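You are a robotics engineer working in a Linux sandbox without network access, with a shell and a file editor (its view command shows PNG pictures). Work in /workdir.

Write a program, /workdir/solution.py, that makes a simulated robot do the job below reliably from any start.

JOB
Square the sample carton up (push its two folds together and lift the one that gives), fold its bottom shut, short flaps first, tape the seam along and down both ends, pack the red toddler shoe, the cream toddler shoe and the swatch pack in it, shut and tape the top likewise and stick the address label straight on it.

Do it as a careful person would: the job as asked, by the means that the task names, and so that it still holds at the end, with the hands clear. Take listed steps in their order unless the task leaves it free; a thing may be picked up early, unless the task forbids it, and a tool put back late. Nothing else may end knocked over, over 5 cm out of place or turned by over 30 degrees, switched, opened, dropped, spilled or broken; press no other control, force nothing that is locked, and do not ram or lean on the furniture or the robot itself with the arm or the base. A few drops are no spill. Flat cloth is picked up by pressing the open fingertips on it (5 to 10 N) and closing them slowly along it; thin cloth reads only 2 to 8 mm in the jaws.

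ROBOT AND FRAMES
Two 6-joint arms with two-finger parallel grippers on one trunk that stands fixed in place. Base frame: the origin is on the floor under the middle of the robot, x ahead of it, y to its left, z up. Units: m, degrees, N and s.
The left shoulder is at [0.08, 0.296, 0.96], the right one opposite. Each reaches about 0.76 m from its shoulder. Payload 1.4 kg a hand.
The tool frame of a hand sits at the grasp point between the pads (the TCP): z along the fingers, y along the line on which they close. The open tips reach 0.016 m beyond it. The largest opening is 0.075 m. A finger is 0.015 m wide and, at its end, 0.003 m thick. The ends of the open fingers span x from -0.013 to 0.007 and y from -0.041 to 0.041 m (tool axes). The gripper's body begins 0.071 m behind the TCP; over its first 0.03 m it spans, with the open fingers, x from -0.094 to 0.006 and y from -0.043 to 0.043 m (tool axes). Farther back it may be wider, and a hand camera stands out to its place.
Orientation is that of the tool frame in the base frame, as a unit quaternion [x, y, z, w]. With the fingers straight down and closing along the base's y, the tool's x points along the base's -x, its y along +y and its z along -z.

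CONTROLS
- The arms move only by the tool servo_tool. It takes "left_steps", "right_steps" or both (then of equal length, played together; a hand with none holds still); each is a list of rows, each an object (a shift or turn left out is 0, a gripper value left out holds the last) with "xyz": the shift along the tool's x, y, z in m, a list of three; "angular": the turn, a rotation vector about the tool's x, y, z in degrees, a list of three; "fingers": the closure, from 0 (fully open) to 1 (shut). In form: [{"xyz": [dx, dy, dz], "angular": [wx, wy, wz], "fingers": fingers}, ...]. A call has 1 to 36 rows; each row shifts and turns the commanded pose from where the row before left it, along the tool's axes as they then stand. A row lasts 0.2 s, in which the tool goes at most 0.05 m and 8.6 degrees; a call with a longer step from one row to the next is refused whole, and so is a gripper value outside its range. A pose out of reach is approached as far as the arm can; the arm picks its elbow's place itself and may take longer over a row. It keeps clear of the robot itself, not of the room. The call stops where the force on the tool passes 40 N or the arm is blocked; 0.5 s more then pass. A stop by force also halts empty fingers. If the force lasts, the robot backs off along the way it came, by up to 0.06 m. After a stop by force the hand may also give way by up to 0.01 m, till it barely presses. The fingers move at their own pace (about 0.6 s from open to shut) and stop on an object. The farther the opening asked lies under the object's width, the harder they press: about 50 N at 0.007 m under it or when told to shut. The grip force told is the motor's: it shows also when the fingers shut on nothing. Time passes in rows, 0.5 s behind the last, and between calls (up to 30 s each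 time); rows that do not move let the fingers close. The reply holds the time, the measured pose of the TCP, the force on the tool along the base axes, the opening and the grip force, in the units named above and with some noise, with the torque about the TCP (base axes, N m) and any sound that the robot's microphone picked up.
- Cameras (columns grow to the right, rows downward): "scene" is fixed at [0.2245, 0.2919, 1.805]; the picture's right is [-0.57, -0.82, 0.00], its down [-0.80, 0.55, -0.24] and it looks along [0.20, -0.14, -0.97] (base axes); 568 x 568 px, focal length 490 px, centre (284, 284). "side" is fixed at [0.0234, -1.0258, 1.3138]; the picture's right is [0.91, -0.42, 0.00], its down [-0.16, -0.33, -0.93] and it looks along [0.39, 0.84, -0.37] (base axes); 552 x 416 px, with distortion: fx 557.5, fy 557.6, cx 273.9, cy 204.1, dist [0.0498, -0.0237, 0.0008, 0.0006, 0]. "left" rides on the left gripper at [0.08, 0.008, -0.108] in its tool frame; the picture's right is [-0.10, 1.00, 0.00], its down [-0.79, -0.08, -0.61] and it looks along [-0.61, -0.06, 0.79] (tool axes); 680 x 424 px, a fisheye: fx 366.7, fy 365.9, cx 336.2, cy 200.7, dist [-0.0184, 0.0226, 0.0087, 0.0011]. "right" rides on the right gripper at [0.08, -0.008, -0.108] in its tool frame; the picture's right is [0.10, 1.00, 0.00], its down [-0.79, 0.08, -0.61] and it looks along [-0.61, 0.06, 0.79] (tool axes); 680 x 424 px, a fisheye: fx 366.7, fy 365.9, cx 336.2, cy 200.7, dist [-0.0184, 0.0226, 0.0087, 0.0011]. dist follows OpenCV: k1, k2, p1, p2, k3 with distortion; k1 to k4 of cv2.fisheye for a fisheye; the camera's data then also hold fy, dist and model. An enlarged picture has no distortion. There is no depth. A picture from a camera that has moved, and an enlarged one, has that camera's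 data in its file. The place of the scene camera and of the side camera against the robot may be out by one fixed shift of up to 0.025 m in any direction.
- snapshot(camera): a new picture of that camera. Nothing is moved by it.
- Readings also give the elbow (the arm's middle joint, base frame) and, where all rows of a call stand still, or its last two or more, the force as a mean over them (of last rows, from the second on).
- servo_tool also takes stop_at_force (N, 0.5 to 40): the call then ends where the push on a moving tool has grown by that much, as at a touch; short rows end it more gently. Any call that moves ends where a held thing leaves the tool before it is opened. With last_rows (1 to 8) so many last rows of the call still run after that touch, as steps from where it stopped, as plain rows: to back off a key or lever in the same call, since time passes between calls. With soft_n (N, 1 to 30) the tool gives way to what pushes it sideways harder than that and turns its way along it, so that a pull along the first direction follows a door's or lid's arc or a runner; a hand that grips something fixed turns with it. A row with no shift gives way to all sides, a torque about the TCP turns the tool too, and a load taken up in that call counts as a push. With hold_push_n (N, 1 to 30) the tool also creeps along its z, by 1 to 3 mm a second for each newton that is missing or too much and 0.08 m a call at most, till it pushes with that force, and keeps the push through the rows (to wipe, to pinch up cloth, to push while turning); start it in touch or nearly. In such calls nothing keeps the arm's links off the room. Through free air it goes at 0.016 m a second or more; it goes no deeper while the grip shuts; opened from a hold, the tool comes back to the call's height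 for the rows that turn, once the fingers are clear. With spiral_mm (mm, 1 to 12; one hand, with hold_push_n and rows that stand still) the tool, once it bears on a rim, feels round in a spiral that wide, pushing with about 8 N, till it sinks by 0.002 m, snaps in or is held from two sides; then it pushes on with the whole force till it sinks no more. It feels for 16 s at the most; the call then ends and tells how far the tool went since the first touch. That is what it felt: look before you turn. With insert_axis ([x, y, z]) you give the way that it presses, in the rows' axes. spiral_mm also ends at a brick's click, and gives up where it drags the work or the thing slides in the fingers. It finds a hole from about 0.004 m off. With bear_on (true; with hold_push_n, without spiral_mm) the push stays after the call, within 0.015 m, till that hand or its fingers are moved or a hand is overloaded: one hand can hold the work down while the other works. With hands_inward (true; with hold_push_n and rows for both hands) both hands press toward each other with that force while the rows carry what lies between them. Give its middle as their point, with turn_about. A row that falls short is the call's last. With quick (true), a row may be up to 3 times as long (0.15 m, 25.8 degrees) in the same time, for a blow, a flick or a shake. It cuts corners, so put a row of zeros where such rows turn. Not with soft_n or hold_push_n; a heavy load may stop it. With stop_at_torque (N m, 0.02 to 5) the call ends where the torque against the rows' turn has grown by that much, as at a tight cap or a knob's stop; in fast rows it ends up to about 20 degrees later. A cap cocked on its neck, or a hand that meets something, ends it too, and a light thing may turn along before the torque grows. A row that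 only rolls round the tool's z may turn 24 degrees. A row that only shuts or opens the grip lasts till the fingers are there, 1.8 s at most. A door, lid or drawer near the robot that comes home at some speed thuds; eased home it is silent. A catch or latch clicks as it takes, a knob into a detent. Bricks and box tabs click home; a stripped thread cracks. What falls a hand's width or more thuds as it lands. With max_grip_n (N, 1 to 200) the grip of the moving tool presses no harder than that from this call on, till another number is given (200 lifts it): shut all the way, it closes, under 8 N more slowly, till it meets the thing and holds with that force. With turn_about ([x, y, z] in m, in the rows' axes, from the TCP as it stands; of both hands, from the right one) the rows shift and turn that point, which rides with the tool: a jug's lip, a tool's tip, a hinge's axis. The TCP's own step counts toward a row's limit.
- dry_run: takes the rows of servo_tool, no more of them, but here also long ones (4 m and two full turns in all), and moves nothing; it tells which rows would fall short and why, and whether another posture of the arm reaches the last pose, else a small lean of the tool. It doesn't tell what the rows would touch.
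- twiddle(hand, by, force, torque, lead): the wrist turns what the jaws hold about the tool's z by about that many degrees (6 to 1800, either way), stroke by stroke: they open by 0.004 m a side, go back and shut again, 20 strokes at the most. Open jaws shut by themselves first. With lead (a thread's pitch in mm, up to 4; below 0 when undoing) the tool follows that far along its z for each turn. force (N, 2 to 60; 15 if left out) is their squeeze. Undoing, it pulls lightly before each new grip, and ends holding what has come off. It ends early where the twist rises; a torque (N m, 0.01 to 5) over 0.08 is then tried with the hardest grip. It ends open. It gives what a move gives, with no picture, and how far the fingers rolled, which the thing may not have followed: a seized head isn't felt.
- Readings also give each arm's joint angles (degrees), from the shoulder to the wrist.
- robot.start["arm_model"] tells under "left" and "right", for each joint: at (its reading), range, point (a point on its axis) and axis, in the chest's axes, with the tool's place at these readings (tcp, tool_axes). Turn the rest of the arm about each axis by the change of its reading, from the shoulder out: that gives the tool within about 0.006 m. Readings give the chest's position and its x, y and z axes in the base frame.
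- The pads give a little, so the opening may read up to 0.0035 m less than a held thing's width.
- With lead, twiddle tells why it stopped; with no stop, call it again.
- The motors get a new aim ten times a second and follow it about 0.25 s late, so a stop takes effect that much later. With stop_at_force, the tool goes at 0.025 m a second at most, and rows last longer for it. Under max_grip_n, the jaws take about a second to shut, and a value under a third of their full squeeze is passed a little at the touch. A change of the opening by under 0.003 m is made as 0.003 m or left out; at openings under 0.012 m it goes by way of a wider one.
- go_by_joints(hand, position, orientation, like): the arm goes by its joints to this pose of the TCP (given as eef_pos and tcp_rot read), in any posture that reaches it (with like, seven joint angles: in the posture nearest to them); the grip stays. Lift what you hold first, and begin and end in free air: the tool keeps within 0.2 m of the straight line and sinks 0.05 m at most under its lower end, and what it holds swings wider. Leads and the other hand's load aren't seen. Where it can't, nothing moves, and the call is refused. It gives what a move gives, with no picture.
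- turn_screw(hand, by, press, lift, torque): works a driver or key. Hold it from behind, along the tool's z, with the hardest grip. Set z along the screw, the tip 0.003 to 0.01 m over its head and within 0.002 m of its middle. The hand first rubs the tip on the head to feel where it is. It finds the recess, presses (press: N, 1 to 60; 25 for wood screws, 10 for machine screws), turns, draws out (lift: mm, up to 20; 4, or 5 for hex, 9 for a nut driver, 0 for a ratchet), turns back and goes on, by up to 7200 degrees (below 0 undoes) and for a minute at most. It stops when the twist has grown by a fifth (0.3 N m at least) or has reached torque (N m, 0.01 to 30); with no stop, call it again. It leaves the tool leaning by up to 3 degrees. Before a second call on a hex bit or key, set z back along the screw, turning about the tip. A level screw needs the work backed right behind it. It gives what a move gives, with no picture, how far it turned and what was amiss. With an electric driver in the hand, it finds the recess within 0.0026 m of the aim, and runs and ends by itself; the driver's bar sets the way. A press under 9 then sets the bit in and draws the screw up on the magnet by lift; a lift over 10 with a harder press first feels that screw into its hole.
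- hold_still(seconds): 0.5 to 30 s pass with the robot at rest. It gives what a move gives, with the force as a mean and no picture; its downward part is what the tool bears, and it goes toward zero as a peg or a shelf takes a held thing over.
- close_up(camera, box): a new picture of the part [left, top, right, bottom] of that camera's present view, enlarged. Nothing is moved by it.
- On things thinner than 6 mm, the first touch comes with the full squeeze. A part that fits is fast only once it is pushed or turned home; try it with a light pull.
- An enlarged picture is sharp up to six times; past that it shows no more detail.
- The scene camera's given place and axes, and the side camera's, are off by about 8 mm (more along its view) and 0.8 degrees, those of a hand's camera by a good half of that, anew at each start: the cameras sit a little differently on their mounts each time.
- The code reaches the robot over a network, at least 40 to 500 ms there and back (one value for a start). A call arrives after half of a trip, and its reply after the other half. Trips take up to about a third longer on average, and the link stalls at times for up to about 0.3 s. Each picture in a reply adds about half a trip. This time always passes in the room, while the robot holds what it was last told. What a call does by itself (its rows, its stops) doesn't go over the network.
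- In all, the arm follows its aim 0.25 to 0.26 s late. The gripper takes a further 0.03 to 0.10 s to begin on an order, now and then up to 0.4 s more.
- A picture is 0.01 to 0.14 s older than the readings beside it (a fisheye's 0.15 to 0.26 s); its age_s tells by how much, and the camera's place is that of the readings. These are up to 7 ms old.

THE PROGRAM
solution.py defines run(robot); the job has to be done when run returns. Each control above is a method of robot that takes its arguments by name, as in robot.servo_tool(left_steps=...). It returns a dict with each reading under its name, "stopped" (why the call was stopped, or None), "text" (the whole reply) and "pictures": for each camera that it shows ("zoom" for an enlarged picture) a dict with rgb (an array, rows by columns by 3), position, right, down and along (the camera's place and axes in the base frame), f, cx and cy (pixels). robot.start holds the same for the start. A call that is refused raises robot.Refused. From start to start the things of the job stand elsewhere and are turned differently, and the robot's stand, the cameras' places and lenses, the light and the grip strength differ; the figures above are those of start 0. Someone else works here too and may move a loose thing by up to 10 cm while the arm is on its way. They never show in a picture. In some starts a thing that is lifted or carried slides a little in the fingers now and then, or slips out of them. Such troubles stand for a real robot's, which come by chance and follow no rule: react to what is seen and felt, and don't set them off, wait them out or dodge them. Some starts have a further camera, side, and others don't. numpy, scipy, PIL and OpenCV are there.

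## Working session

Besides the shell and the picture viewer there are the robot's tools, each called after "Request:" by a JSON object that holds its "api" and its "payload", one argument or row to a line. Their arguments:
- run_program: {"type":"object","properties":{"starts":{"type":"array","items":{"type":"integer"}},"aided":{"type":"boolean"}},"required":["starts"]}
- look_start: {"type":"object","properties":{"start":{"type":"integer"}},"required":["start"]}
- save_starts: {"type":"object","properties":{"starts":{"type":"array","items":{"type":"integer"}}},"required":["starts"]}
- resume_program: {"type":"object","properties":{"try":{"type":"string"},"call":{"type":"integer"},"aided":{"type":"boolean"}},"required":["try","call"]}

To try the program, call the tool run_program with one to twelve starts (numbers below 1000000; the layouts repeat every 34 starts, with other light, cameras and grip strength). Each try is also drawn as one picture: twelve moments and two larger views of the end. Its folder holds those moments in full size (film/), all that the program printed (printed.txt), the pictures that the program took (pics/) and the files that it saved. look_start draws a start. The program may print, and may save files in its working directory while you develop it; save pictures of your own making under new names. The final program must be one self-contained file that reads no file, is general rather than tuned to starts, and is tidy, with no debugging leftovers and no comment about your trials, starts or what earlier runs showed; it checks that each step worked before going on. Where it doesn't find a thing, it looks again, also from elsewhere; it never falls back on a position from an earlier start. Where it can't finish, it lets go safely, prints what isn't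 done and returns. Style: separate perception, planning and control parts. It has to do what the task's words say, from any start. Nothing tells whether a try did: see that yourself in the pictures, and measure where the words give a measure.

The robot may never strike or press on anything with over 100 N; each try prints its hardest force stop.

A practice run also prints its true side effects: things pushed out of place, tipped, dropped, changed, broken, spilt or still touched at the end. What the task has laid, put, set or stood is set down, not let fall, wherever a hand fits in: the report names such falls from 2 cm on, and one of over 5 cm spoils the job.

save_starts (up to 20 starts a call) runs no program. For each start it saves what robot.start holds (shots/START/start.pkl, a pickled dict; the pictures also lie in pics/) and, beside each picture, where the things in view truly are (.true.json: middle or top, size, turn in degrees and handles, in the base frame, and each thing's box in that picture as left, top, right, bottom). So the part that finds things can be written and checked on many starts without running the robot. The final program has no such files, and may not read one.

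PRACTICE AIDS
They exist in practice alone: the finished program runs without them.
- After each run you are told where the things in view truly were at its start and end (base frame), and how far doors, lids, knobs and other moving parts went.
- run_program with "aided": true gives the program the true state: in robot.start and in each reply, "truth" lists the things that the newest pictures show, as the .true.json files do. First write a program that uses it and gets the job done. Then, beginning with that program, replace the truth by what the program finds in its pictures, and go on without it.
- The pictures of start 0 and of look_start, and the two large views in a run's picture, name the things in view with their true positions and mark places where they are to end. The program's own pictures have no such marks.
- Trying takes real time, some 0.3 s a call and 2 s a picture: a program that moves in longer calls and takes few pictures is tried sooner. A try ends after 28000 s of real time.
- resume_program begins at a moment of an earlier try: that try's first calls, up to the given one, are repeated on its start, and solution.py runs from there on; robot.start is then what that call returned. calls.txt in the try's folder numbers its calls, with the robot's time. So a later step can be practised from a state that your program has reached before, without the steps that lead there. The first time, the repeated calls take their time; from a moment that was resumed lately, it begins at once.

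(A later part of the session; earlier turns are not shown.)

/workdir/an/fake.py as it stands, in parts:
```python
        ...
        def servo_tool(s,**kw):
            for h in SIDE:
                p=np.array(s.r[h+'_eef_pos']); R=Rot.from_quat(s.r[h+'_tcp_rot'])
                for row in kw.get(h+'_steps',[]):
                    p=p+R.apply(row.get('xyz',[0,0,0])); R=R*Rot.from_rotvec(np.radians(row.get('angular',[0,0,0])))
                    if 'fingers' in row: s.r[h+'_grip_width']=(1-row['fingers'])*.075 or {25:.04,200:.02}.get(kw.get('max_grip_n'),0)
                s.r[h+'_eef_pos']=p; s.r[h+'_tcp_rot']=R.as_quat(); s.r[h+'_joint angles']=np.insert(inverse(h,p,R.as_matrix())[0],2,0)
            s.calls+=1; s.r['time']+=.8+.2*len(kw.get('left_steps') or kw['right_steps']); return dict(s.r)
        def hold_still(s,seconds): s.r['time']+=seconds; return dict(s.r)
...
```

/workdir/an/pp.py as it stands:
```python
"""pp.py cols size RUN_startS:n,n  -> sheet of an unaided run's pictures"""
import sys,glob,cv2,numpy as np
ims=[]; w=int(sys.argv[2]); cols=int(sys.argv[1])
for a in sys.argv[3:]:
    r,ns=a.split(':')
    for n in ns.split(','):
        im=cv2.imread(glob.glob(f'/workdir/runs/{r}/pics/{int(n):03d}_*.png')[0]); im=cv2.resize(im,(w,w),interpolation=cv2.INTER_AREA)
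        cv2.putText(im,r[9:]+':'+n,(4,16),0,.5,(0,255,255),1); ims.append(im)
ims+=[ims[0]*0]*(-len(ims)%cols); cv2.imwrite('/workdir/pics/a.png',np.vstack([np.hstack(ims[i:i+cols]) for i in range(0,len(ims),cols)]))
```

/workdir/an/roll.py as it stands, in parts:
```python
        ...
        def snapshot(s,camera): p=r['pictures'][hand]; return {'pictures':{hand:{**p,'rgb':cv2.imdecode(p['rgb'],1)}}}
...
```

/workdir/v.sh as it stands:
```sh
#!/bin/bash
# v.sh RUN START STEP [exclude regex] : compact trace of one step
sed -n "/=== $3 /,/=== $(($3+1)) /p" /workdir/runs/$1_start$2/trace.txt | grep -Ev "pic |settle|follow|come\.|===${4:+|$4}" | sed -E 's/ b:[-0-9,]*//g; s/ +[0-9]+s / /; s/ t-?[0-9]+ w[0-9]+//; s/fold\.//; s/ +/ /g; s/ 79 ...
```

View /workdir/pics/a.png

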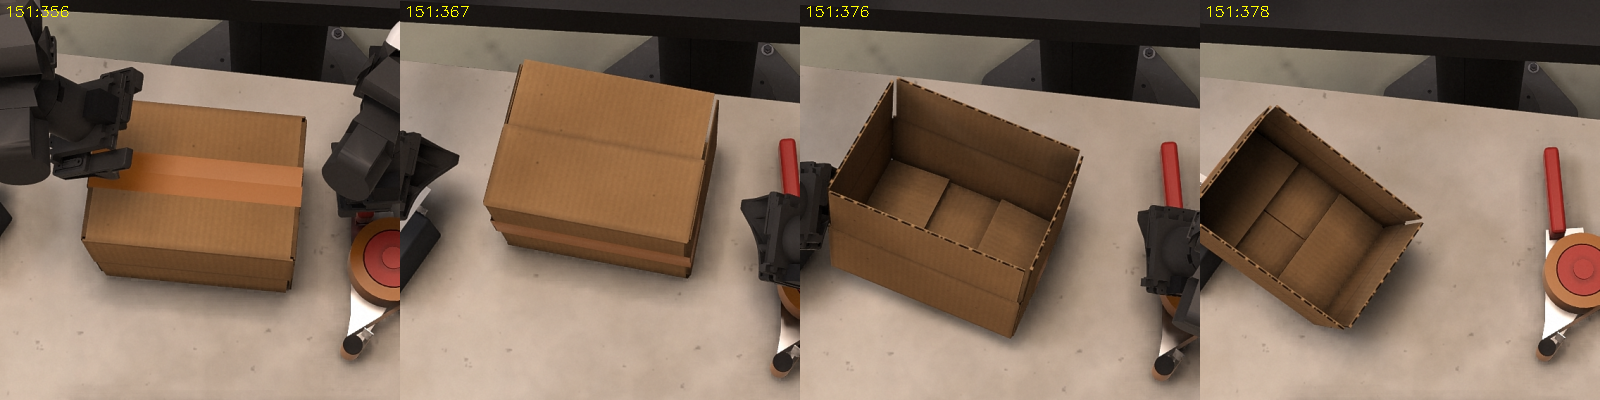

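```bash
cd /workdir; sed -n 311,331p runs/078_start151/calls.txt | tr '\n' ';'; echo; ls runs/078_start147/pics/*.png | xargs -n1 basename | sort -n | awk '$1+0>380 && $1+0<660' | tr '\n' ' '; for r in 075_start136 075_start137 075_start138 075_start140 075_start143; do W=130 ./v.sh 075 ${r#*start} 6; W=130 ./v.sh 075 ${r#*start} 7; done | grep -v SEE; ls -d runs/*start117 runs/*start83 runs/*start15 runs/*start49 2>/dev/null
```

```text
311 814.8 s close_up;312 818.1 s servo_tool;313 820.2 s servo_tool;314 821.5 s servo_tool;315 822.8 s servo_tool;316 824.8 s servo_tool;317 831.1 s servo_tool;318 833.4 s servo_tool;319 835.1 s servo_tool;320 835.3 s close_up;321 839.1 s servo_tool;322 841.2 s servo_tool;323 842.5 s servo_tool;324 843.8 s servo_tool;325 845.8 s servo_tool;326 852.1 s servo_tool;327 854.4 s servo_tool;328 856.1 s servo_tool;329 856.3 s close_up;330 862.9 s servo_tool;331 863.1 s close_up;
389_zoom.png 391_zoom.png 399_zoom.png 402_zoom.png 410_zoom.png 423_zoom.png 425_zoom.png 426_zoom.png 428_zoom.png 437_zoom.png 451_zoom.png 464_zoom.png 466_zoom.png 484_zoom.png 506_zoom.png 507_zoom.png 515_zoom.png 524_zoom.png 533_zoom.png 535_zoom.png 543_zoom.png 552_zoom.png 568_zoom.png 590_zoom.png 591_zoom.png 593_zoom.png 595_zoom.png 596_zoom.png 597_zoom.png 598_zoom.png 599_zoom.png 600_zoom.png 601_zoom.png 602_zoom.png 603_zoom.png 605_zoom.png 606_zoom.png 607_zoom.png 608_zoom.png 609_zoom.png 610_zoom.png 611_zoom.png 612_zoom.png 613_zoom.png 617_right.png 621_left.png 625_left.png 629_left.png 633_left.png 637_left.png 641_left.png 643_right.png 645_right.png 649_right.png 652_zoom.png 654_zoom.png 655_zoom.png 657_zoom.png 658_zoom.png 659_zoom.png  PLAN strain 0.00
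377 handle.SQUEEZE l[6 3 3]f11 r[-3 -1 -5]f11 c[469 -91 876] h72 t:0,0,-,- 
378 handle.WORK l[3 5 -7]f10 r[-5 -2 -5]f10 c[443 -79 833] h91 
379 handle.EASE l[3 -1 2] r[-3 1 -5] c[442 -79 829] h90 
380 handle.GO l[-1 0 1] r[-2 0 1] t:0,0,-,0 
 PLAN strain 0.05
386 handle.SQUEEZE l[-3 5 -10]f11 r[4 -2 0]f11 c[443 -80 829] h90 t:0,0,-,- 
387 handle.WORK l[-5 4 -6]f11 r[-2 -3 -7]f11 c[439 -70 798] h92 
388 handle.EASE l[2 -1 3] r[-2 0 -4] c[439 -68] h93 
389 handle.GO l[-1 0 0] r[-2 3 0] t:0,0,1,0 
 PLAN strain 0.00
213 handle.SQUEEZE l[0 3 -7]f11 r[3 -3 2]f11 c[390 -141 876] h87 t:0,0,-,- 
214 handle.WORK l[1 -2 -5]f11 r[0 -5 -14]f11 c[386 -134 829] h86 
215 handle.EASE l[4 -4 3] r[-1 1 -3] c[386 -135 829] h85 
216 handle.GO l[1 1 -1] r[0 1 0] t:0,0,-,0 
 PLAN strain 0.01
222 handle.SQUEEZE l[-3 3 -8]f11 r[6 -3 5]f11 c[388 -132 829] h85 t:0,0,-,- 
223 handle.WORK l[-6 1 -3]f11 r[6 -4 -11]f11 c[386 -137] h84 
224 handle.EASE l[2 -2 4] r[-1 3 0] c[387 -138] h83 
225 handle.GO l[0 1 -2] r[1 2 2] t:0,0,1,0 
 PLAN strain 0.00
243 handle.SQUEEZE l[2 5 -3]f11 r[4 -3 3]f11 c[415 -132 876] h85 t:0,0,-,0 
244 handle.WORK l[-1 4 -9]f11 r[0 -3 -9]f11 c[415 -128 829] h86 
245 handle.EASE l[4 0 3] r[0 1 -3] t:0,0,-,- 
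246 handle.GO l[0 3 0] r[0 1 -1] 
 PLAN strain 0.01
252 handle.SQUEEZE l[-2 5 -6]f11 r[5 -3 4]f11 c[417 -129 829] h86 t:0,0,-,0 
253 handle.WORK l[-3 3 -5]f11 r[1 -5 -9]f11 c[415 -123] h87 
254 handle.EASE l[2 -2 8] r[-2 0 -1] c[417 -125] h86 t:0,0,-,- 
255 handle.GO l[-1 2 1] r[0 0 5] t:0,0,1,0 
 PLAN strain 0.00
240 handle.SQUEEZE l[8 3 13]f11 r[-3 -4 -6]f11 c[493 -46 876] h55 t:0,0,-,-1 
241 handle.WORK l[9 2 -11]f11 r[-1 -1 -16]f11 c[455 -63 829] h84 
242 handle.EASE l[2 0 -5] r[-2 1 -6] c[456 -63 829] h84 
243 handle.GO l[1 1 2] r[-1 1 1] 
 PLAN strain 0.04
249 handle.SQUEEZE l[-2 4 -5]f11 r[-3 -3 -3]f11 c[458 -62 829] h84 t:0,0,-,-1 
250 handle.WORK l[-1 1 -3]f11 r[1 -3 -12]f11 c[451 -60] h86 
251 handle.EASE l[-1 -1 0] r[-2 2 -5] c[453 -61] h87 t:0,0,-,- 
252 handle.GO l[-1 2 0] r[-1 1 2] t:0,0,1,-1 
 PLAN strain 0.54
213 handle.SQUEEZE l[9 6 2]f11 r[-1 -5 -1]f11 c[440 -105 876] h60 t:0,0,-,0 
214 handle.WORK l[0 2 -9]f11 r[4 -7 -14]f11 c[415 -86 831] h81 
215 handle.EASE l[-3 -1 -9] r[1 0 -4] c[416 -86 829] h81 
216 handle.GO l[1 -1 -3] r[-1 1 0] 
 PLAN strain 0.01
222 handle.SQUEEZE l[0 5 -7]f11 r[8 -6 3]f11 c[416 -87 829] h81 t:0,0,1,0 
223 handle.WORK l[-4 2 -4]f10 r[-1 -6 -13]f10 c[430 -93 795] h87 
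224 handle.EASE l[2 -1 3] r[-4 1 -5] c[431 -94] h87 t:0,0,-,0 
225 handle.GO l[1 0 2] r[-1 0 1] t:0,0,1,0 
runs/051_start83
runs/055_start83
runs/056_start83
runs/067_start117
runs/068_start117
```

```bash
cd /workdir; python3 an/pp.py 2 760 078_start151:367,376 && cp pics/a.png pics/b.png && python3 an/pp.py 5 320 078_start147:437,451,464,506,515,524,533,543,552,590 && echo ok; sed -n '/^class Aim/,/^def /p' src/a_geometry.py | head -50; sed -n 213,237p src/c_planning.py
```

```text
ok
class Aim:
    """Brings the tool's point `at` to `point`, pushing there and bearing a weight that acts at `weight_at`."""
    point: np.ndarray
    axes: np.ndarray
    opening: float = 0.0
    push: np.ndarray = field(default_factory=ZERO.copy)
    at: np.ndarray = field(default_factory=TIPS.copy)
    weight: float = 0.0
    weight_at: np.ndarray = field(default_factory=ZERO.copy)

    @property
    def tcp(self):
        return self.point - self.axes @ self.at

    def shifted(self, by, **changes):
        return replace(self, point=self.point + by, **changes)

    def carried(self, old, new):
        """The same aim at work that has gone from one place to another."""
        turned = yaw(new.heading - old.heading)
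        return replace(self, point=at_height(new.centre + turned @ (self.point - old.centre), self.point[2]),
                       axes=turned @ self.axes, push=turned @ self.push)

    def toward(self, goal, share):
        start = self.tcp + self.axes @ goal.at
        return replace(goal, point=start + (goal.point - start) * share, axes=slerp(self.axes, goal.axes, share),
                       push=self.push + (goal.push - self.push) * share,
                       weight=self.weight + (goal.weight - self.weight) * share)


# --- The carton ---

LENGTH, WIDTH, HEIGHT, FLAP, BOARD = 0.24, 0.17, 0.101, 0.0855, 0.0036
OPEN, SPRUNG, SHUT = (0, 0, 0), (90, 50, 50), (90, 90, 90)


@dataclass(frozen=True)
class Placed:
    """Something that stands on the table; `along` is its long side."""
    centre: np.ndarray
    heading: float

    @property
    def axes(self):
        return yaw(self.heading)

    @property
    def along(self):
        return self.axes[:, 0]

def aim_of(hand, joints, like):
    tcp, axes, _, _ = forward(hand, joints)
    return replace(like, point=tcp + axes @ like.at, axes=axes)


def aside(hand, swing):
    """The hand drawn back beside its shoulder, swung outward by so much."""
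    return aim_of(hand, np.array([-swing, -8, 100, 76, 90, -40]), Aim(ZERO, EYE))


def hand_axes(place, hand, pitch=0.0, lean=0.0, roll=0.0):
    """Fingers down at the work: pitched away from the robot, the hand leant to its own side, its camera rolled outward."""
    side = SIDE[hand]
    return place.axes @ turn(AHEAD, pitch) @ turn(LEFTWARD, -side * lean) @ yaw(-side * roll) @ FINGERS_DOWN


def both(aim, *keys, hands=tuple(SIDE)):
    return {hand: [aim(hand, *key) for key in keys] for hand in hands}


def of_hand(hand, left, right):
    return left if hand == 'left' else right


# --- Looking with the hands ---
```

View /workdir/pics/b.png

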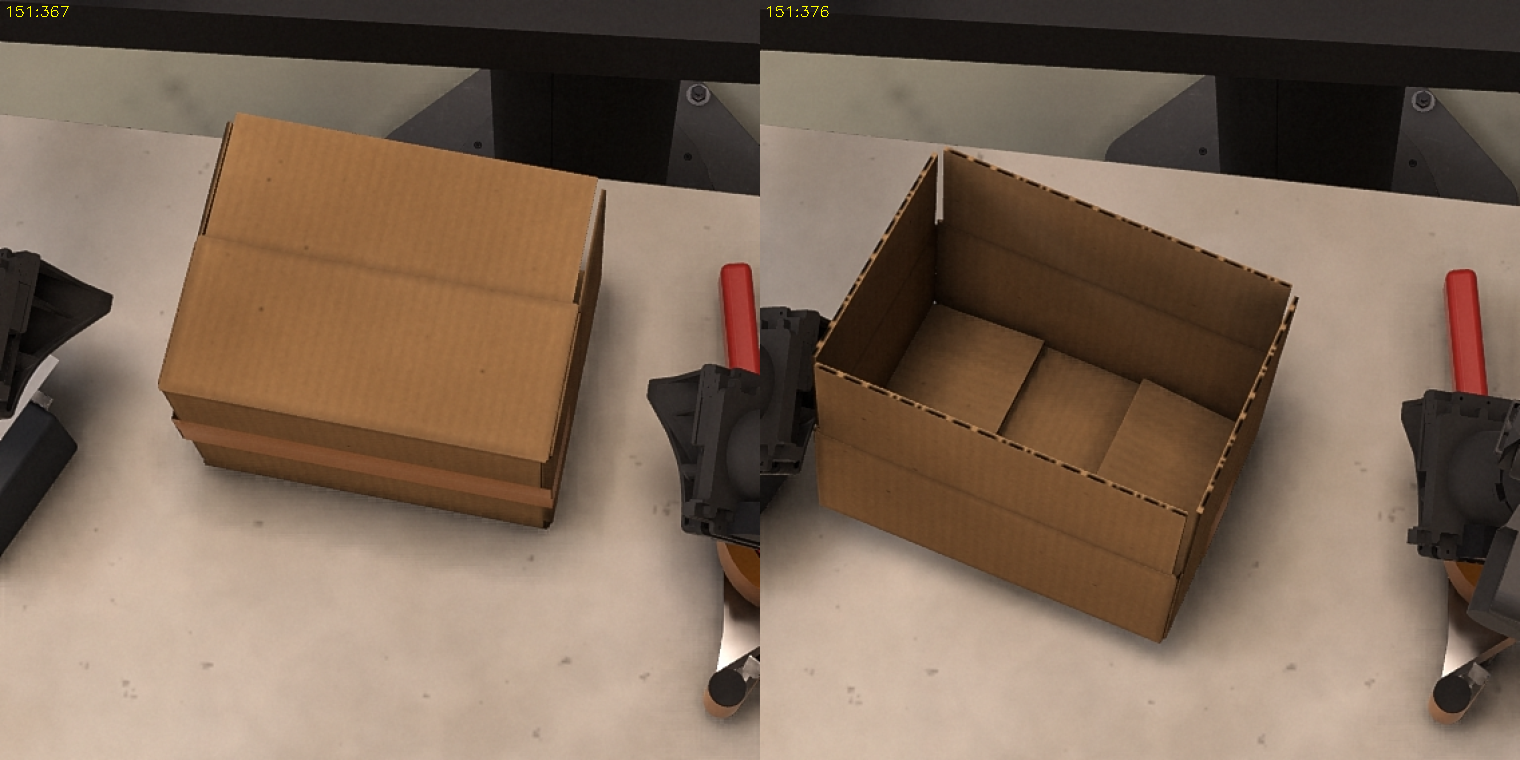

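View /workdir/pics/a.png

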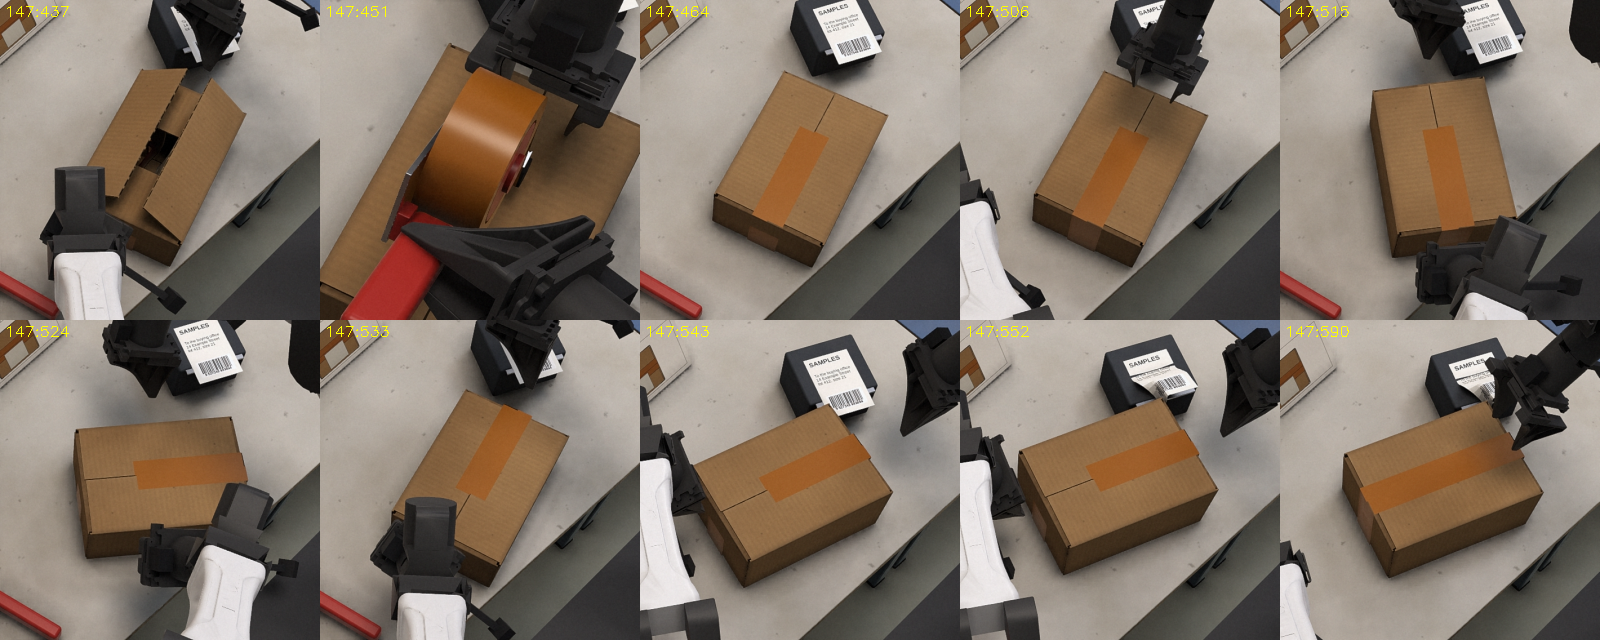

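```bash
cd /workdir; cat > solution.py <<'E'
import numpy as np
def run(robot):
    def show(r):
        print({k:v for k,v in r.items() if 'eef' in k or 'rot' in k or 'contact' in k or 'width' in k})
        for t in r.get('truth') or []:
            if 'carton' in t['name']: print(t['name'],t['centre'],t.get('now'),t.get('yaw'),t.get('tilt'))
    show(robot.snapshot(camera='scene'))
    robot.snapshot(camera='right'); robot.snapshot(camera='left')
    try: robot.snapshot(camera='side')
    except Exception as e: print(e)
E
```

```text
(no output)
```

Request:
{"api": "resume_program", "payload": {
  "try": "078_start151",
  "call": 328,
  "aided": true
}}

```text
start 151: the program crashed; ended at 856 s after 1 calls; force stops 0; side effects: parcel left is still touched; picture: runs/079_start151/film.png
truly, at the start (base frame, m): toddler shoe middle [0.651, 0.368, 0.762], turned 7.0 degrees; sample carton inside top [0.323, -0.037, 0.828], turned -79.0 degrees; toddler shoe middle [0.297, 0.407, 0.763], turned 74.0 degrees; swatch pack middle [0.397, 0.338, 0.752], turned 37.0 degrees; address label middle [0.434, -0.396, 0.815], turned -118.0 degrees; sample carton left bottom flap middle [0.272, -0.011, 0.749], turned to 0.0 degrees (shut 90.0, open 0.0); sample carton front bottom flap middle [0.275, -0.046, 0.742], turned to 0.0 degrees (shut 90.0, open 0.0); red tape gun middle [0.445, 0.153, 0.769], turned 7.0 degrees; sample carton left wall middle [0.36, 0.005, 0.749], turned to 2.0 degrees (shut 90.0, open 0.0); sample carton back bottom flap middle [0.306, -0.213, 0.752], turned to 0.0 degrees (shut 90.0, open 0.0); sample carton left top flap middle [0.449, 0.022, 0.749], turned to 0.0 degrees (shut 90.0, open 0.0); sample carton back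 wall middle [0.399, -0.196, 0.752], turned to 178.0 degrees (shut 90.0, open 0.0); sample carton front top flap middle [0.459, -0.012, 0.742], turned to 0.0 degrees (shut 90.0, open 0.0); sample carton right bottom flap middle [0.317, -0.247, 0.745], turned to -0.0 degrees (shut 90.0, open 0.0); sample carton right wall middle [0.405, -0.231, 0.745], turned to 2.0 degrees (shut 90.0, open 0.0); sample carton back top flap middle [0.491, -0.179, 0.752], turned to 0.0 degrees (shut 90.0, open 0.0)
truly, at the end (base frame, m): sample carton middle [0.357, -0.13, 0.797], turned 72.0 degrees; toddler shoe middle [0.651, 0.368, 0.762], turned 7.0 degrees; sample carton inside top [0.447, -0.162, 0.776], turned 72.0 degrees; toddler shoe middle [0.297, 0.407, 0.763], turned 74.0 degrees; swatch pack middle [0.397, 0.338, 0.752], turned 37.0 degrees; address label middle [0.434, -0.396, 0.815], turned -118.0 degrees; sample carton left wall middle [0.398, -0.272, 0.826], turned to 90.4 degrees (shut 90.0, open 0.0); sample carton left top flap middle [0.378, -0.26, 0.913], turned to 0.2 degrees (shut 90.0, open 0.0); sample carton left bottom flap middle [0.421, -0.237, 0.783], turned to 96.3 degrees (shut 90.0, open 0.0); sample carton right top flap middle [0.455, -0.029, 0.899], turned to -0.2 degrees (shut 90.0, open 0.0); red tape gun middle [0.444, 0.149, 0.769], turned 7.0 degrees; sample carton right wall middle [0.475, -0.041, 0.812], turned to 90.4 degrees (shut 90.0, open 0.0); sample carton back wall middle [0.516, -0.182, 0.841], turned to 89.6 degrees (shut 90.0, open 0.0); sample carton back bottom flap middle [0.488, -0.176, 0.782], turned to 90.6 degrees (shut 90.0, open 0.0); label feeder middle [0.457, -0.408, 0.777], turned -118.0 degrees; sample carton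 front bottom flap middle [0.408, -0.15, 0.759], turned to 90.6 degrees (shut 90.0, open 0.0)
truly, parts that move: sample carton left bottom flap turns from 90 (shut) to 0 (open) degrees: 0 at the start, 0 to 156.9 on the way, 96.3 at the end; sample carton front bottom flap turns from 90 (shut) to 0 (open) degrees: 0 at the start, 0 to 90.8 on the way, 90.6 at the end; sample carton left wall turns from 90 (shut) to 0 (open) degrees: 2 at the start, 2 to 135 on the way, 90.4 at the end; sample carton back bottom flap turns from 90 (shut) to 0 (open) degrees: 0 at the start, -11.2 to 90.7 on the way, 90.6 at the end; sample carton left top flap turns from 90 (shut) to 0 (open) degrees: 0 at the start, 0 to 0.2 on the way, 0.2 at the end; sample carton back wall turns from 90 (shut) to 0 (open) degrees: 178 at the start, 45 to 178 on the way, 89.6 at the end; sample carton front top flap turns from 90 (shut) to 0 (open) degrees: 0 at the start, -4.6 to 4.5 on the way, 1.1 at the end; sample carton right bottom flap turns from 90 (shut) to 0 (open) degrees: -0 at the start, -0 to 161.4 on the way, 97.1 at the end
{}
sample carton [0.357, -0.13, 0.797] None 72.0 75
Traceback (most recent call last):
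  File "solution.py", line 7, in run
    show(robot.snapshot(camera='scene'))
    ~~~~^^^^^^^^^^^^^^^^^^^^^^^^^^^^^^^^
  File "solution.py", line 6, in show
    if 'carton' in t['name']: print(t['name'],t['centre'],t.get('now'),t.get('yaw'),t.get('tilt'))
                                              ~^^^^^^^^^^
KeyError: 'centre'
```

```bash
cd /workdir; cat > solution.py <<'E'
def run(robot):
    print({k:v for k,v in robot.start.items() if k.startswith('right')})
    robot.snapshot(camera='right')
    try: robot.snapshot(camera='side')
    except Exception as e: print(e)
E
```

```text
(no output)
```

Request:
{"api": "resume_program", "payload": {
  "try": "078_start151",
  "call": 328
}}

```text
start 151: the program ran to its end; ended at 857 s after 2 calls; force stops 0; side effects: parcel left is still touched; picture: runs/080_start151/film.png
truly, at the start (base frame, m): toddler shoe middle [0.651, 0.368, 0.762], turned 7.0 degrees; sample carton inside top [0.323, -0.037, 0.828], turned -79.0 degrees; toddler shoe middle [0.297, 0.407, 0.763], turned 74.0 degrees; swatch pack middle [0.397, 0.338, 0.752], turned 37.0 degrees; address label middle [0.434, -0.396, 0.815], turned -118.0 degrees; sample carton left bottom flap middle [0.272, -0.011, 0.749], turned to 0.0 degrees (shut 90.0, open 0.0); sample carton front bottom flap middle [0.275, -0.046, 0.742], turned to 0.0 degrees (shut 90.0, open 0.0); red tape gun middle [0.445, 0.153, 0.769], turned 7.0 degrees; sample carton left wall middle [0.36, 0.005, 0.749], turned to 2.0 degrees (shut 90.0, open 0.0); sample carton back bottom flap middle [0.306, -0.213, 0.752], turned to 0.0 degrees (shut 90.0, open 0.0); sample carton left top flap middle [0.449, 0.022, 0.749], turned to 0.0 degrees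 (shut 90.0, open 0.0); sample carton back wall middle [0.399, -0.196, 0.752], turned to 178.0 degrees (shut 90.0, open 0.0); sample carton front top flap middle [0.459, -0.012, 0.742], turned to 0.0 degrees (shut 90.0, open 0.0); sample carton right bottom flap middle [0.317, -0.247, 0.745], turned to -0.0 degrees (shut 90.0, open 0.0); sample carton right wall middle [0.405, -0.231, 0.745], turned to 2.0 degrees (shut 90.0, open 0.0); sample carton back top flap middle [0.491, -0.179, 0.752], turned to 0.0 degrees (shut 90.0, open 0.0)
truly, at the end (base frame, m): sample carton middle [0.357, -0.13, 0.797], turned 72.0 degrees; toddler shoe middle [0.651, 0.368, 0.762], turned 7.0 degrees; toddler shoe middle [0.297, 0.407, 0.763], turned 74.0 degrees; swatch pack middle [0.397, 0.338, 0.752], turned 37.0 degrees; address label middle [0.434, -0.396, 0.815], turned -118.0 degrees; sample carton left wall middle [0.398, -0.272, 0.826], turned to 90.4 degrees (shut 90.0, open 0.0); sample carton left top flap middle [0.378, -0.26, 0.913], turned to 0.2 degrees (shut 90.0, open 0.0); sample carton left bottom flap middle [0.421, -0.237, 0.783], turned to 96.3 degrees (shut 90.0, open 0.0); sample carton right top flap middle [0.455, -0.029, 0.899], turned to -0.2 degrees (shut 90.0, open 0.0); red tape gun middle [0.444, 0.149, 0.769], turned 7.0 degrees; sample carton right wall middle [0.475, -0.041, 0.812], turned to 90.4 degrees (shut 90.0, open 0.0); sample carton back wall middle [0.516, -0.182, 0.841], turned to 89.6 degrees (shut 90.0, open 0.0); label feeder middle [0.457, -0.408, 0.777], turned -118.0 degrees; sample carton front bottom flap middle [0.408, -0.15, 0.759], turned to 90.6 degrees (shut 90.0, open 0.0); sample carton back top flap middle [0.496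, -0.17, 0.932], turned to -0.9 degrees (shut 90.0, open 0.0); sample carton front top flap middle [0.337, -0.118, 0.888], turned to 1.1 degrees (shut 90.0, open 0.0)
truly, parts that move: sample carton left bottom flap turns from 90 (shut) to 0 (open) degrees: 0 at the start, 0 to 96.4 on the way, 96.3 at the end; sample carton front bottom flap turns from 90 (shut) to 0 (open) degrees: 0 at the start, 0 to 90.6 on the way, 90.6 at the end; sample carton left wall turns from 90 (shut) to 0 (open) degrees: 2 at the start, 2 to 90.4 on the way, 90.4 at the end; sample carton back bottom flap turns from 90 (shut) to 0 (open) degrees: 0 at the start, 0 to 90.6 on the way, 90.6 at the end; sample carton left top flap turns from 90 (shut) to 0 (open) degrees: 0 at the start, 0 to 0.2 on the way, 0.2 at the end; sample carton back wall turns from 90 (shut) to 0 (open) degrees: 178 at the start, 89.6 to 178 on the way, 89.6 at the end; sample carton front top flap turns from 90 (shut) to 0 (open) degrees: 0 at the start, 0 to 1.1 on the way, 1.1 at the end; sample carton right bottom flap turns from 90 (shut) to 0 (open) degrees: -0 at the start, -0 to -0 on the way, -0 at the end
{'right_eef_pos': [0.397, -0.2808, 0.862], 'right_tcp_rot': [0.08, 0.946, 0.292, -0.113], 'right_contact_force': [3.4, -1.5, -0.7], 'right_wrist_torque': [0.04, 0.11, 0.04], 'right_grip_width': 0.0, 'right_gripper_force': 42.1, 'right_joint angles': [-11.1, 44.4, 0.0, 81.4, 73.0, 58.1, -6.8], 'right_elbow': [0.261, -0.3391, 1.149], "right joints allow a turn about the tool's z of": [130.0, -110.0]}
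```

```bash
cd /workdir; ls runs/080_start151/pics; sed -n '/^class Carton/,/^class [A-Z]/p' src/a_geometry.py | head -110
```

```text
378_right.json
378_right.png
379_side.json
379_side.png
class Carton(Placed):
    """The squared carton; `along` runs from the left hand's end to the right hand's.

    `upper` and `lower` hold the angles of the (short, near, far) flaps; while the carton lies, `upper` is its near end.
    """
    upper: tuple = OPEN
    lower: tuple = OPEN
    lying: bool = False
    shear: float = 0.0

    @property
    def middle(self):
        if self.lying:
            return at_height(self.centre, TABLE + WIDTH / 2 * cos_sin(self.shear)[0] + BOARD)
        return at_height(self.centre, TABLE + HEIGHT / 2 + (FLAP if self.lower == OPEN else BOARD / 2))

    @property
    def balance_point(self):
        """The empty carton's centre of weight, which lies toward its open end."""
        return self.middle + (-self.across if self.lying else UP) * 0.013 * ((self.upper == OPEN) - (self.lower == OPEN))

    @property
    def rim(self):
        """Height of the upper long flaps' creases."""
        return self.middle[2] + HEIGHT / 2

    @property
    def top(self):
        return self.rim + BOARD / 2

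    def tipped(self):
        """The carton after a quarter turn in which its near side goes up."""
        if self.lying:
            return replace(self, lying=False)
        return replace(self, lying=True, upper=self.lower, lower=self.upper, shear=0.0)

    def flattened(self):
        """The lying carton as it would be if it fell flat."""
        return FlatCarton(self.spot(WIDTH / 2 * (1 + cos_sin(self.shear)[1]), 0, TABLE), self.heading)

    def on_flap(self, outward, angle, radius, gap=0.0):
        """A point over an upper flap, given the way that its wall faces, and the direction that folds the flap."""
        short = abs(outward @ self.along) > 0.5
        c, s = cos_sin(angle)
        crease = at_height(self.centre + outward * (LENGTH if short else WIDTH) / 2, self.rim - BOARD * short)
        folding = -UP * s - outward * c
        return crease + (UP * c - outward * s) * radius - folding * gap, folding

    def hollow(self):
        """The room between the walls and the open flaps."""
        return self.block((-LENGTH / 2, LENGTH / 2), (-WIDTH / 2, WIDTH / 2), 0, self.rim + FLAP - TABLE)

    def surround(self):
        """Thick walls round the hollow, which no part of a hand can straddle."""
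        hollow = self.hollow()
        return [replace(hollow, centre=hollow.centre + sign * way) for sign in (1, -1) for way in (self.along * LENGTH, self.across * WIDTH)]

    def boxes(self):
        side, tube = (UP, -self.across) if self.lying else (self.across, UP)
        side = turn(tube, self.shear) @ side
        panels = []
        for kind, run, size, offset in ((0, side, WIDTH, self.along * (LENGTH + BOARD) / 2),
                                        (1, self.along, LENGTH, side * (WIDTH + BOARD) / 2)):
            crease = HEIGHT / 2 - BOARD * (1 - kind)
            for sign in (1, -1):
                wall = self.middle + sign * offset
                inward = np.cross(tube, run) * (sign if kind == 0 else -sign)
                panels.append(Box(wall, np.column_stack([run, tube, inward]), (size / 2, crease, BOARD / 2)))
                for end, angles in ((tube, self.upper), (-tube, self.lower)):
                    c, s = cos_sin(angles[kind * (1 + (sign > 0))])
                    out = end * c + inward * s
                    panels.append(Box(wall + end * crease + out * FLAP / 2, np.column_stack([run, out, inward * c - end * s]),
                                      (size / 2 - 0.003, FLAP / 2, BOARD / 2)))
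        return panels


# --- The other things ---

@dataclass(frozen=True)
class Gun(Placed):
```

View /workdir/runs/080_start151/film.png

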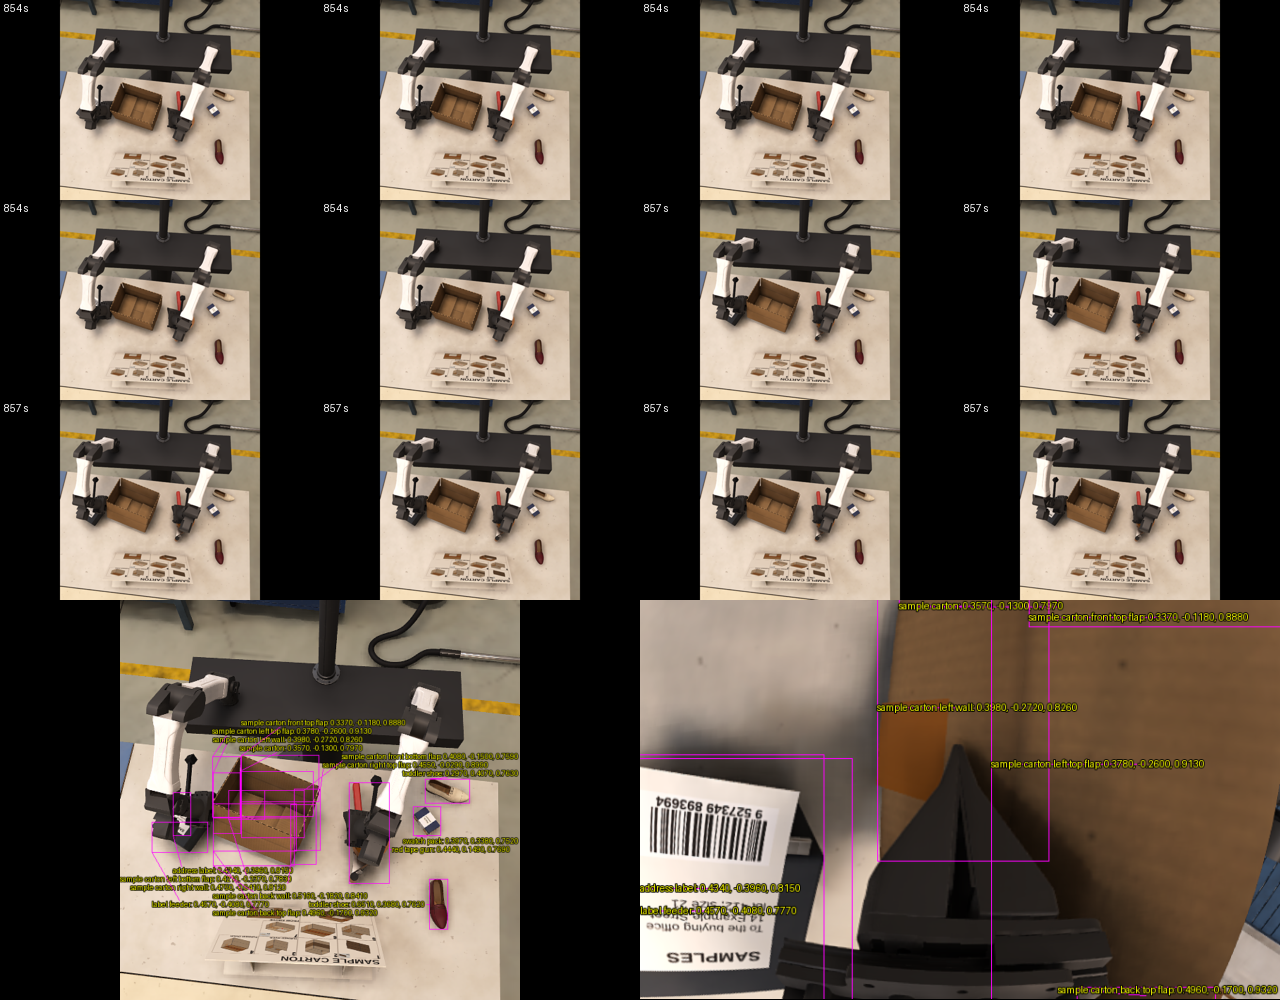

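```bash
cd /workdir; python3 - <<'E'
import cv2,numpy as np
a=cv2.imread('runs/080_start151/pics/378_right.png'); b=cv2.imread('runs/080_start151/pics/379_side.png')
g=lambda i:(255*(i/255)**0.55).astype(np.uint8)
a=cv2.resize(g(a),None,fx=600/a.shape[0],fy=600/a.shape[0]); b=cv2.resize(g(b),None,fx=600/b.shape[0],fy=600/b.shape[0])
cv2.imwrite('pics/a.png',np.hstack([a,b])); print('ok')
E
```

```text
ok
```

View /workdir/pics/a.png

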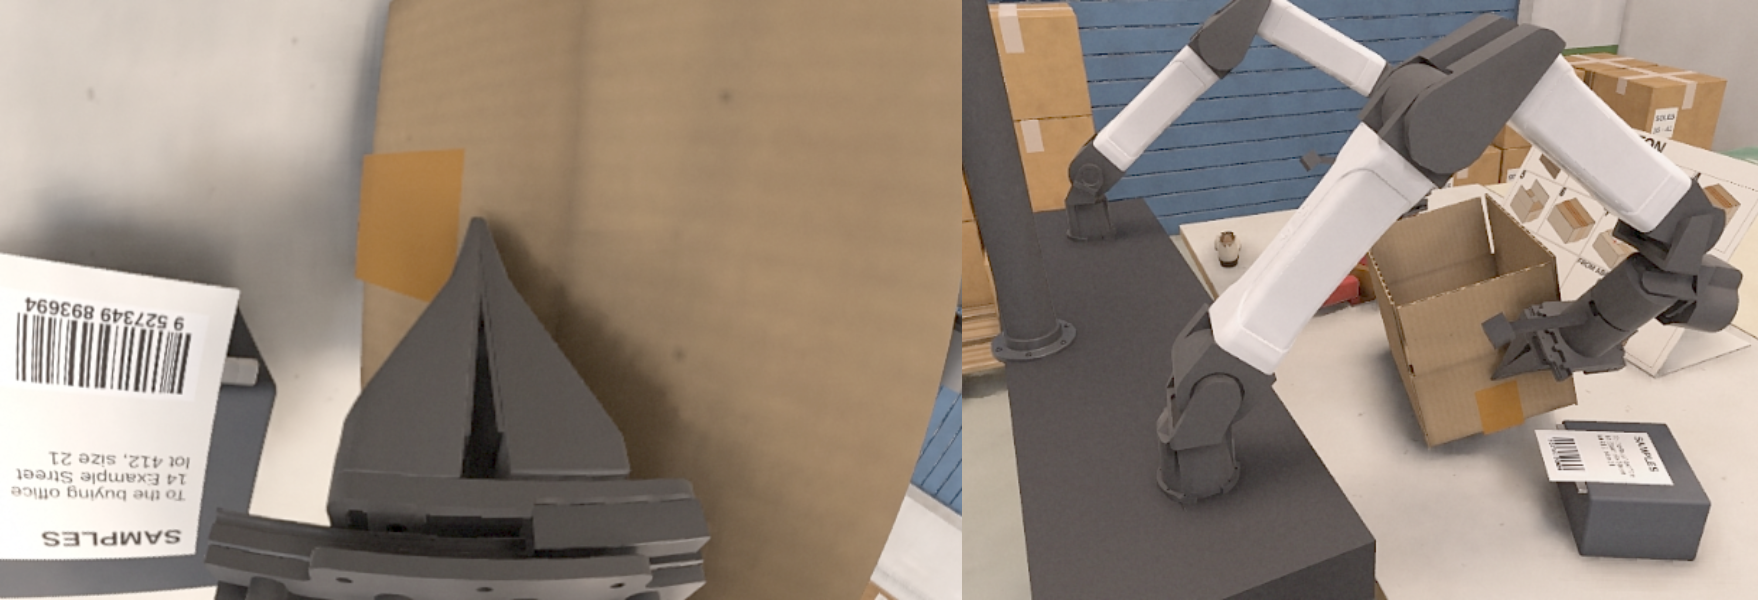

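```bash
cd /workdir; cat > solution.py <<'E'
def run(robot):
    def show(tag):
        r=robot.snapshot(camera='scene')
        print(tag,[(t['centre'],t['yaw'],t['tilt']) for t in r['truth'] if t['name']=='sample carton'])
    robot.hold_still(seconds=5); show('wait')
    robot.servo_tool(right_steps=[{'fingers':0.85}]); show('open 11')
    robot.servo_tool(right_steps=[{'fingers':0.6}]); show('open 30')
    robot.snapshot(camera='right')
    robot.servo_tool(right_steps=[{'fingers':1}]); show('shut')
    robot.servo_tool(right_steps=[{'xyz':[0,0,-0.03]},{'xyz':[0,0,0.03]}]); show('jerk')
E
```

```text
(no output)
```

Request:
{"api": "resume_program", "payload": {
  "try": "078_start151",
  "call": 328,
  "aided": true
}}

```text
start 151: the program ran to its end; ended at 868 s after 11 calls; force stops 0; side effects: parcel left is still touched; picture: runs/081_start151/film.png
truly, at the start (base frame, m): toddler shoe middle [0.651, 0.368, 0.762], turned 7.0 degrees; sample carton inside top [0.323, -0.037, 0.828], turned -79.0 degrees; toddler shoe middle [0.297, 0.407, 0.763], turned 74.0 degrees; swatch pack middle [0.397, 0.338, 0.752], turned 37.0 degrees; address label middle [0.434, -0.396, 0.815], turned -118.0 degrees; sample carton left bottom flap middle [0.272, -0.011, 0.749], turned to 0.0 degrees (shut 90.0, open 0.0); sample carton front bottom flap middle [0.275, -0.046, 0.742], turned to 0.0 degrees (shut 90.0, open 0.0); red tape gun middle [0.445, 0.153, 0.769], turned 7.0 degrees; sample carton left wall middle [0.36, 0.005, 0.749], turned to 2.0 degrees (shut 90.0, open 0.0); sample carton back bottom flap middle [0.306, -0.213, 0.752], turned to 0.0 degrees (shut 90.0, open 0.0); sample carton left top flap middle [0.449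, 0.022, 0.749], turned to 0.0 degrees (shut 90.0, open 0.0); sample carton back wall middle [0.399, -0.196, 0.752], turned to 178.0 degrees (shut 90.0, open 0.0); sample carton front top flap middle [0.459, -0.012, 0.742], turned to 0.0 degrees (shut 90.0, open 0.0); sample carton right bottom flap middle [0.317, -0.247, 0.745], turned to -0.0 degrees (shut 90.0, open 0.0); sample carton right wall middle [0.405, -0.231, 0.745], turned to 2.0 degrees (shut 90.0, open 0.0); sample carton back top flap middle [0.491, -0.179, 0.752], turned to 0.0 degrees (shut 90.0, open 0.0)
truly, at the end (base frame, m): sample carton middle [0.364, -0.134, 0.798], turned 70.0 degrees; toddler shoe middle [0.651, 0.368, 0.762], turned 7.0 degrees; toddler shoe middle [0.297, 0.407, 0.763], turned 74.0 degrees; swatch pack middle [0.397, 0.338, 0.752], turned 37.0 degrees; address label middle [0.434, -0.396, 0.815], turned -118.0 degrees; sample carton left wall middle [0.401, -0.276, 0.828], turned to 90.4 degrees (shut 90.0, open 0.0); sample carton left top flap middle [0.382, -0.263, 0.915], turned to 0.2 degrees (shut 90.0, open 0.0); sample carton left bottom flap middle [0.425, -0.243, 0.784], turned to 95.6 degrees (shut 90.0, open 0.0); red tape gun middle [0.444, 0.149, 0.769], turned 7.0 degrees; sample carton right top flap middle [0.465, -0.035, 0.898], turned to -0.2 degrees (shut 90.0, open 0.0); sample carton right wall middle [0.485, -0.048, 0.812], turned to 90.4 degrees (shut 90.0, open 0.0); sample carton back wall middle [0.522, -0.19, 0.842], turned to 89.6 degrees (shut 90.0, open 0.0); label feeder middle [0.457, -0.408, 0.777], turned -118.0 degrees; sample carton front bottom flap middle [0.414, -0.155, 0.76], turned to 90.6 degrees (shut 90.0, open 0.0); sample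 carton back top flap middle [0.502, -0.177, 0.933], turned to -0.9 degrees (shut 90.0, open 0.0); sample carton front top flap middle [0.344, -0.12, 0.889], turned to 1.1 degrees (shut 90.0, open 0.0)
truly, parts that move: sample carton left bottom flap turns from 90 (shut) to 0 (open) degrees: 0 at the start, 0 to 96.4 on the way, 95.6 at the end; sample carton front bottom flap turns from 90 (shut) to 0 (open) degrees: 0 at the start, 0 to 90.6 on the way, 90.6 at the end; sample carton left wall turns from 90 (shut) to 0 (open) degrees: 2 at the start, 2 to 90.4 on the way, 90.4 at the end; sample carton back bottom flap turns from 90 (shut) to 0 (open) degrees: 0 at the start, 0 to 90.6 on the way, 90.6 at the end; sample carton left top flap turns from 90 (shut) to 0 (open) degrees: 0 at the start, 0 to 0.2 on the way, 0.2 at the end; sample carton back wall turns from 90 (shut) to 0 (open) degrees: 178 at the start, 89.6 to 178 on the way, 89.6 at the end; sample carton front top flap turns from 90 (shut) to 0 (open) degrees: 0 at the start, 0 to 1.1 on the way, 1.1 at the end; sample carton right bottom flap turns from 90 (shut) to 0 (open) degrees: -0 at the start, -0 to 96.7 on the way, 96.7 at the end
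wait [([0.357, -0.13, 0.797], 72.0, 76)]
open 11 [([0.359, -0.125, 0.799], 71.0, 75)]
open 30 [([0.362, -0.118, 0.801], 70.0, 75)]
shut [([0.36, -0.128, 0.798], 71.0, 76)]
jerk [([0.364, -0.134, 0.798], 70.0, 75)]
```

```bash
cd /workdir; cat an/fake.py | head -70; cd an; (time python3 fake.py) > /tmp/fake_before.txt 2>&1; tail -45 /tmp/fake_before.txt | cut -c1-220
```

```text
"""dry check of the job with an ideal robot and ideal sight"""
from pl import *
import pl as PL
m=src('a','b','c','d','e'); from scipy.spatial.transform import Rotation as Rot
def one(n):
    flat,bench=layout(n); cv=lambda o:getattr(m,type(o).__name__)(o.centre,o.heading); out=[]
    class Fake:
        class Refused(Exception): pass
        def __init__(s): s.start=pickle.load(open(f'/workdir/shots/{n}/start.pkl','rb')); s.r=dict(s.start,text='heard rip',stopped=None); s.calls=0
        def servo_tool(s,**kw):
            for h in SIDE:
                p=np.array(s.r[h+'_eef_pos']); R=Rot.from_quat(s.r[h+'_tcp_rot'])
                for row in kw.get(h+'_steps',[]):
                    p=p+R.apply(row.get('xyz',[0,0,0])); R=R*Rot.from_rotvec(np.radians(row.get('angular',[0,0,0])))
                    if 'fingers' in row: s.r[h+'_grip_width']=(1-row['fingers'])*.075 or {25:.04,200:.02}.get(kw.get('max_grip_n'),0)
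                s.r[h+'_eef_pos']=p; s.r[h+'_tcp_rot']=R.as_quat(); s.r[h+'_joint angles']=np.insert(inverse(h,p,R.as_matrix())[0],2,0)
            s.calls+=1; s.r['time']+=.8+.2*len(kw.get('left_steps') or kw['right_steps']); return dict(s.r)
        def hold_still(s,seconds): s.r['time']+=seconds; return dict(s.r)
    r=Fake(); m.JOINT_FRICTION=m.JOINT_FRICTION*0; m.JOINT_STIFFNESS=m.JOINT_STIFFNESS*0+1e3; j=m.Job(r)
    def sc(e,*a): j.carton=e
    j.see_carton=sc; j.see_thing=lambda n,*a:j.bench.things[n]; j.look=lambda *a:None; m.find_label_on_carton=lambda l,c:(m.label_on(c,0),c); m.find_label_on_feeder=lambda l:None; j.hand_view=lambda h:None; m.is_background=lambda v:False; m.find_held_gun=lambda *a:(0,m.ZERO); m.find_carton=lambda *a,**k:None; m.taped=lambda *a:[True]*12; j.holds=lambda *a:True; j.long_flap_angles=lambda:j.carton.upper[1:]
    fr=M.find_route; hd=m.Job.handle
    def h2(s):
        if s.strain>1.1: out.append('[handle %.1f]'%s.strain)
        if 'squeeze' in s.phases and s.result.lying==j.carton.lying:
            w=np.r_[(s.result.centre-j.carton.centre)[:2],s.result.heading-j.carton.heading]; g=np.min([j.bench.room_for(j.carton.moved(*w*k)) for k in np.linspace(0,1,9)],0)
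            if g[0]<-.02 or g[1]<-.003: out.append('[room %d %d]'%tuple(g*1000))
        hd(j,s)
    j.handle=h2
    def r2(p):
        s=m.Job.ready(j,p)
        if s.strain>1: out.append('[strain %.1f]'%s.strain)
        return s
    j.ready=r2
    def fr2(*a):
        w=fr(*a)
        if w[1]>.003: out.append('[route %s %d]'%(a[0][0],w[1]*1000))
        z=forward(a[0],w[0])[0][:,2]
        if len(a[4]) and z.max()>max(z[0],z[-1])+.07: out.append('[high %s %.2f]'%(j.held.name[:3],z.max()))
        return w
    m.find_route=fr2
    j.stand_aside(swing=70)
    for a in m.SIGHTS: j.come(m.plan_sight(cv(flat),j.bench,*a).phases['come'])
    j.stand_aside(swing=95); j.carton=cv(flat); j.bench=m.Bench(bench.edge,{k:cv(v) for k,v in bench.things.items()}); j.gun_home=j.bench.things['gun']; t0=time.time()
    for i,(name,step) in list(enumerate(j.steps()))[1:]:
        out.append('%d:'%i)
        try: step()
        except m.Trouble as e: out.append('TROUBLE %s'%e); break
    out=[o for o,p in zip(out,out[1:]+[':']) if not(o[-1]==p[-1]==':')]
    return '%d cpu %d calls %d t %d '%(n,time.time()-t0,r.calls,r.r['time'])+' '.join(out)
pmap(one,[int(a) for a in sys.argv[1:]] or range(34))
Still running in the background as job /tmp/bash_jobs.1000/8da8a307a3d9 (pid 25103).
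```

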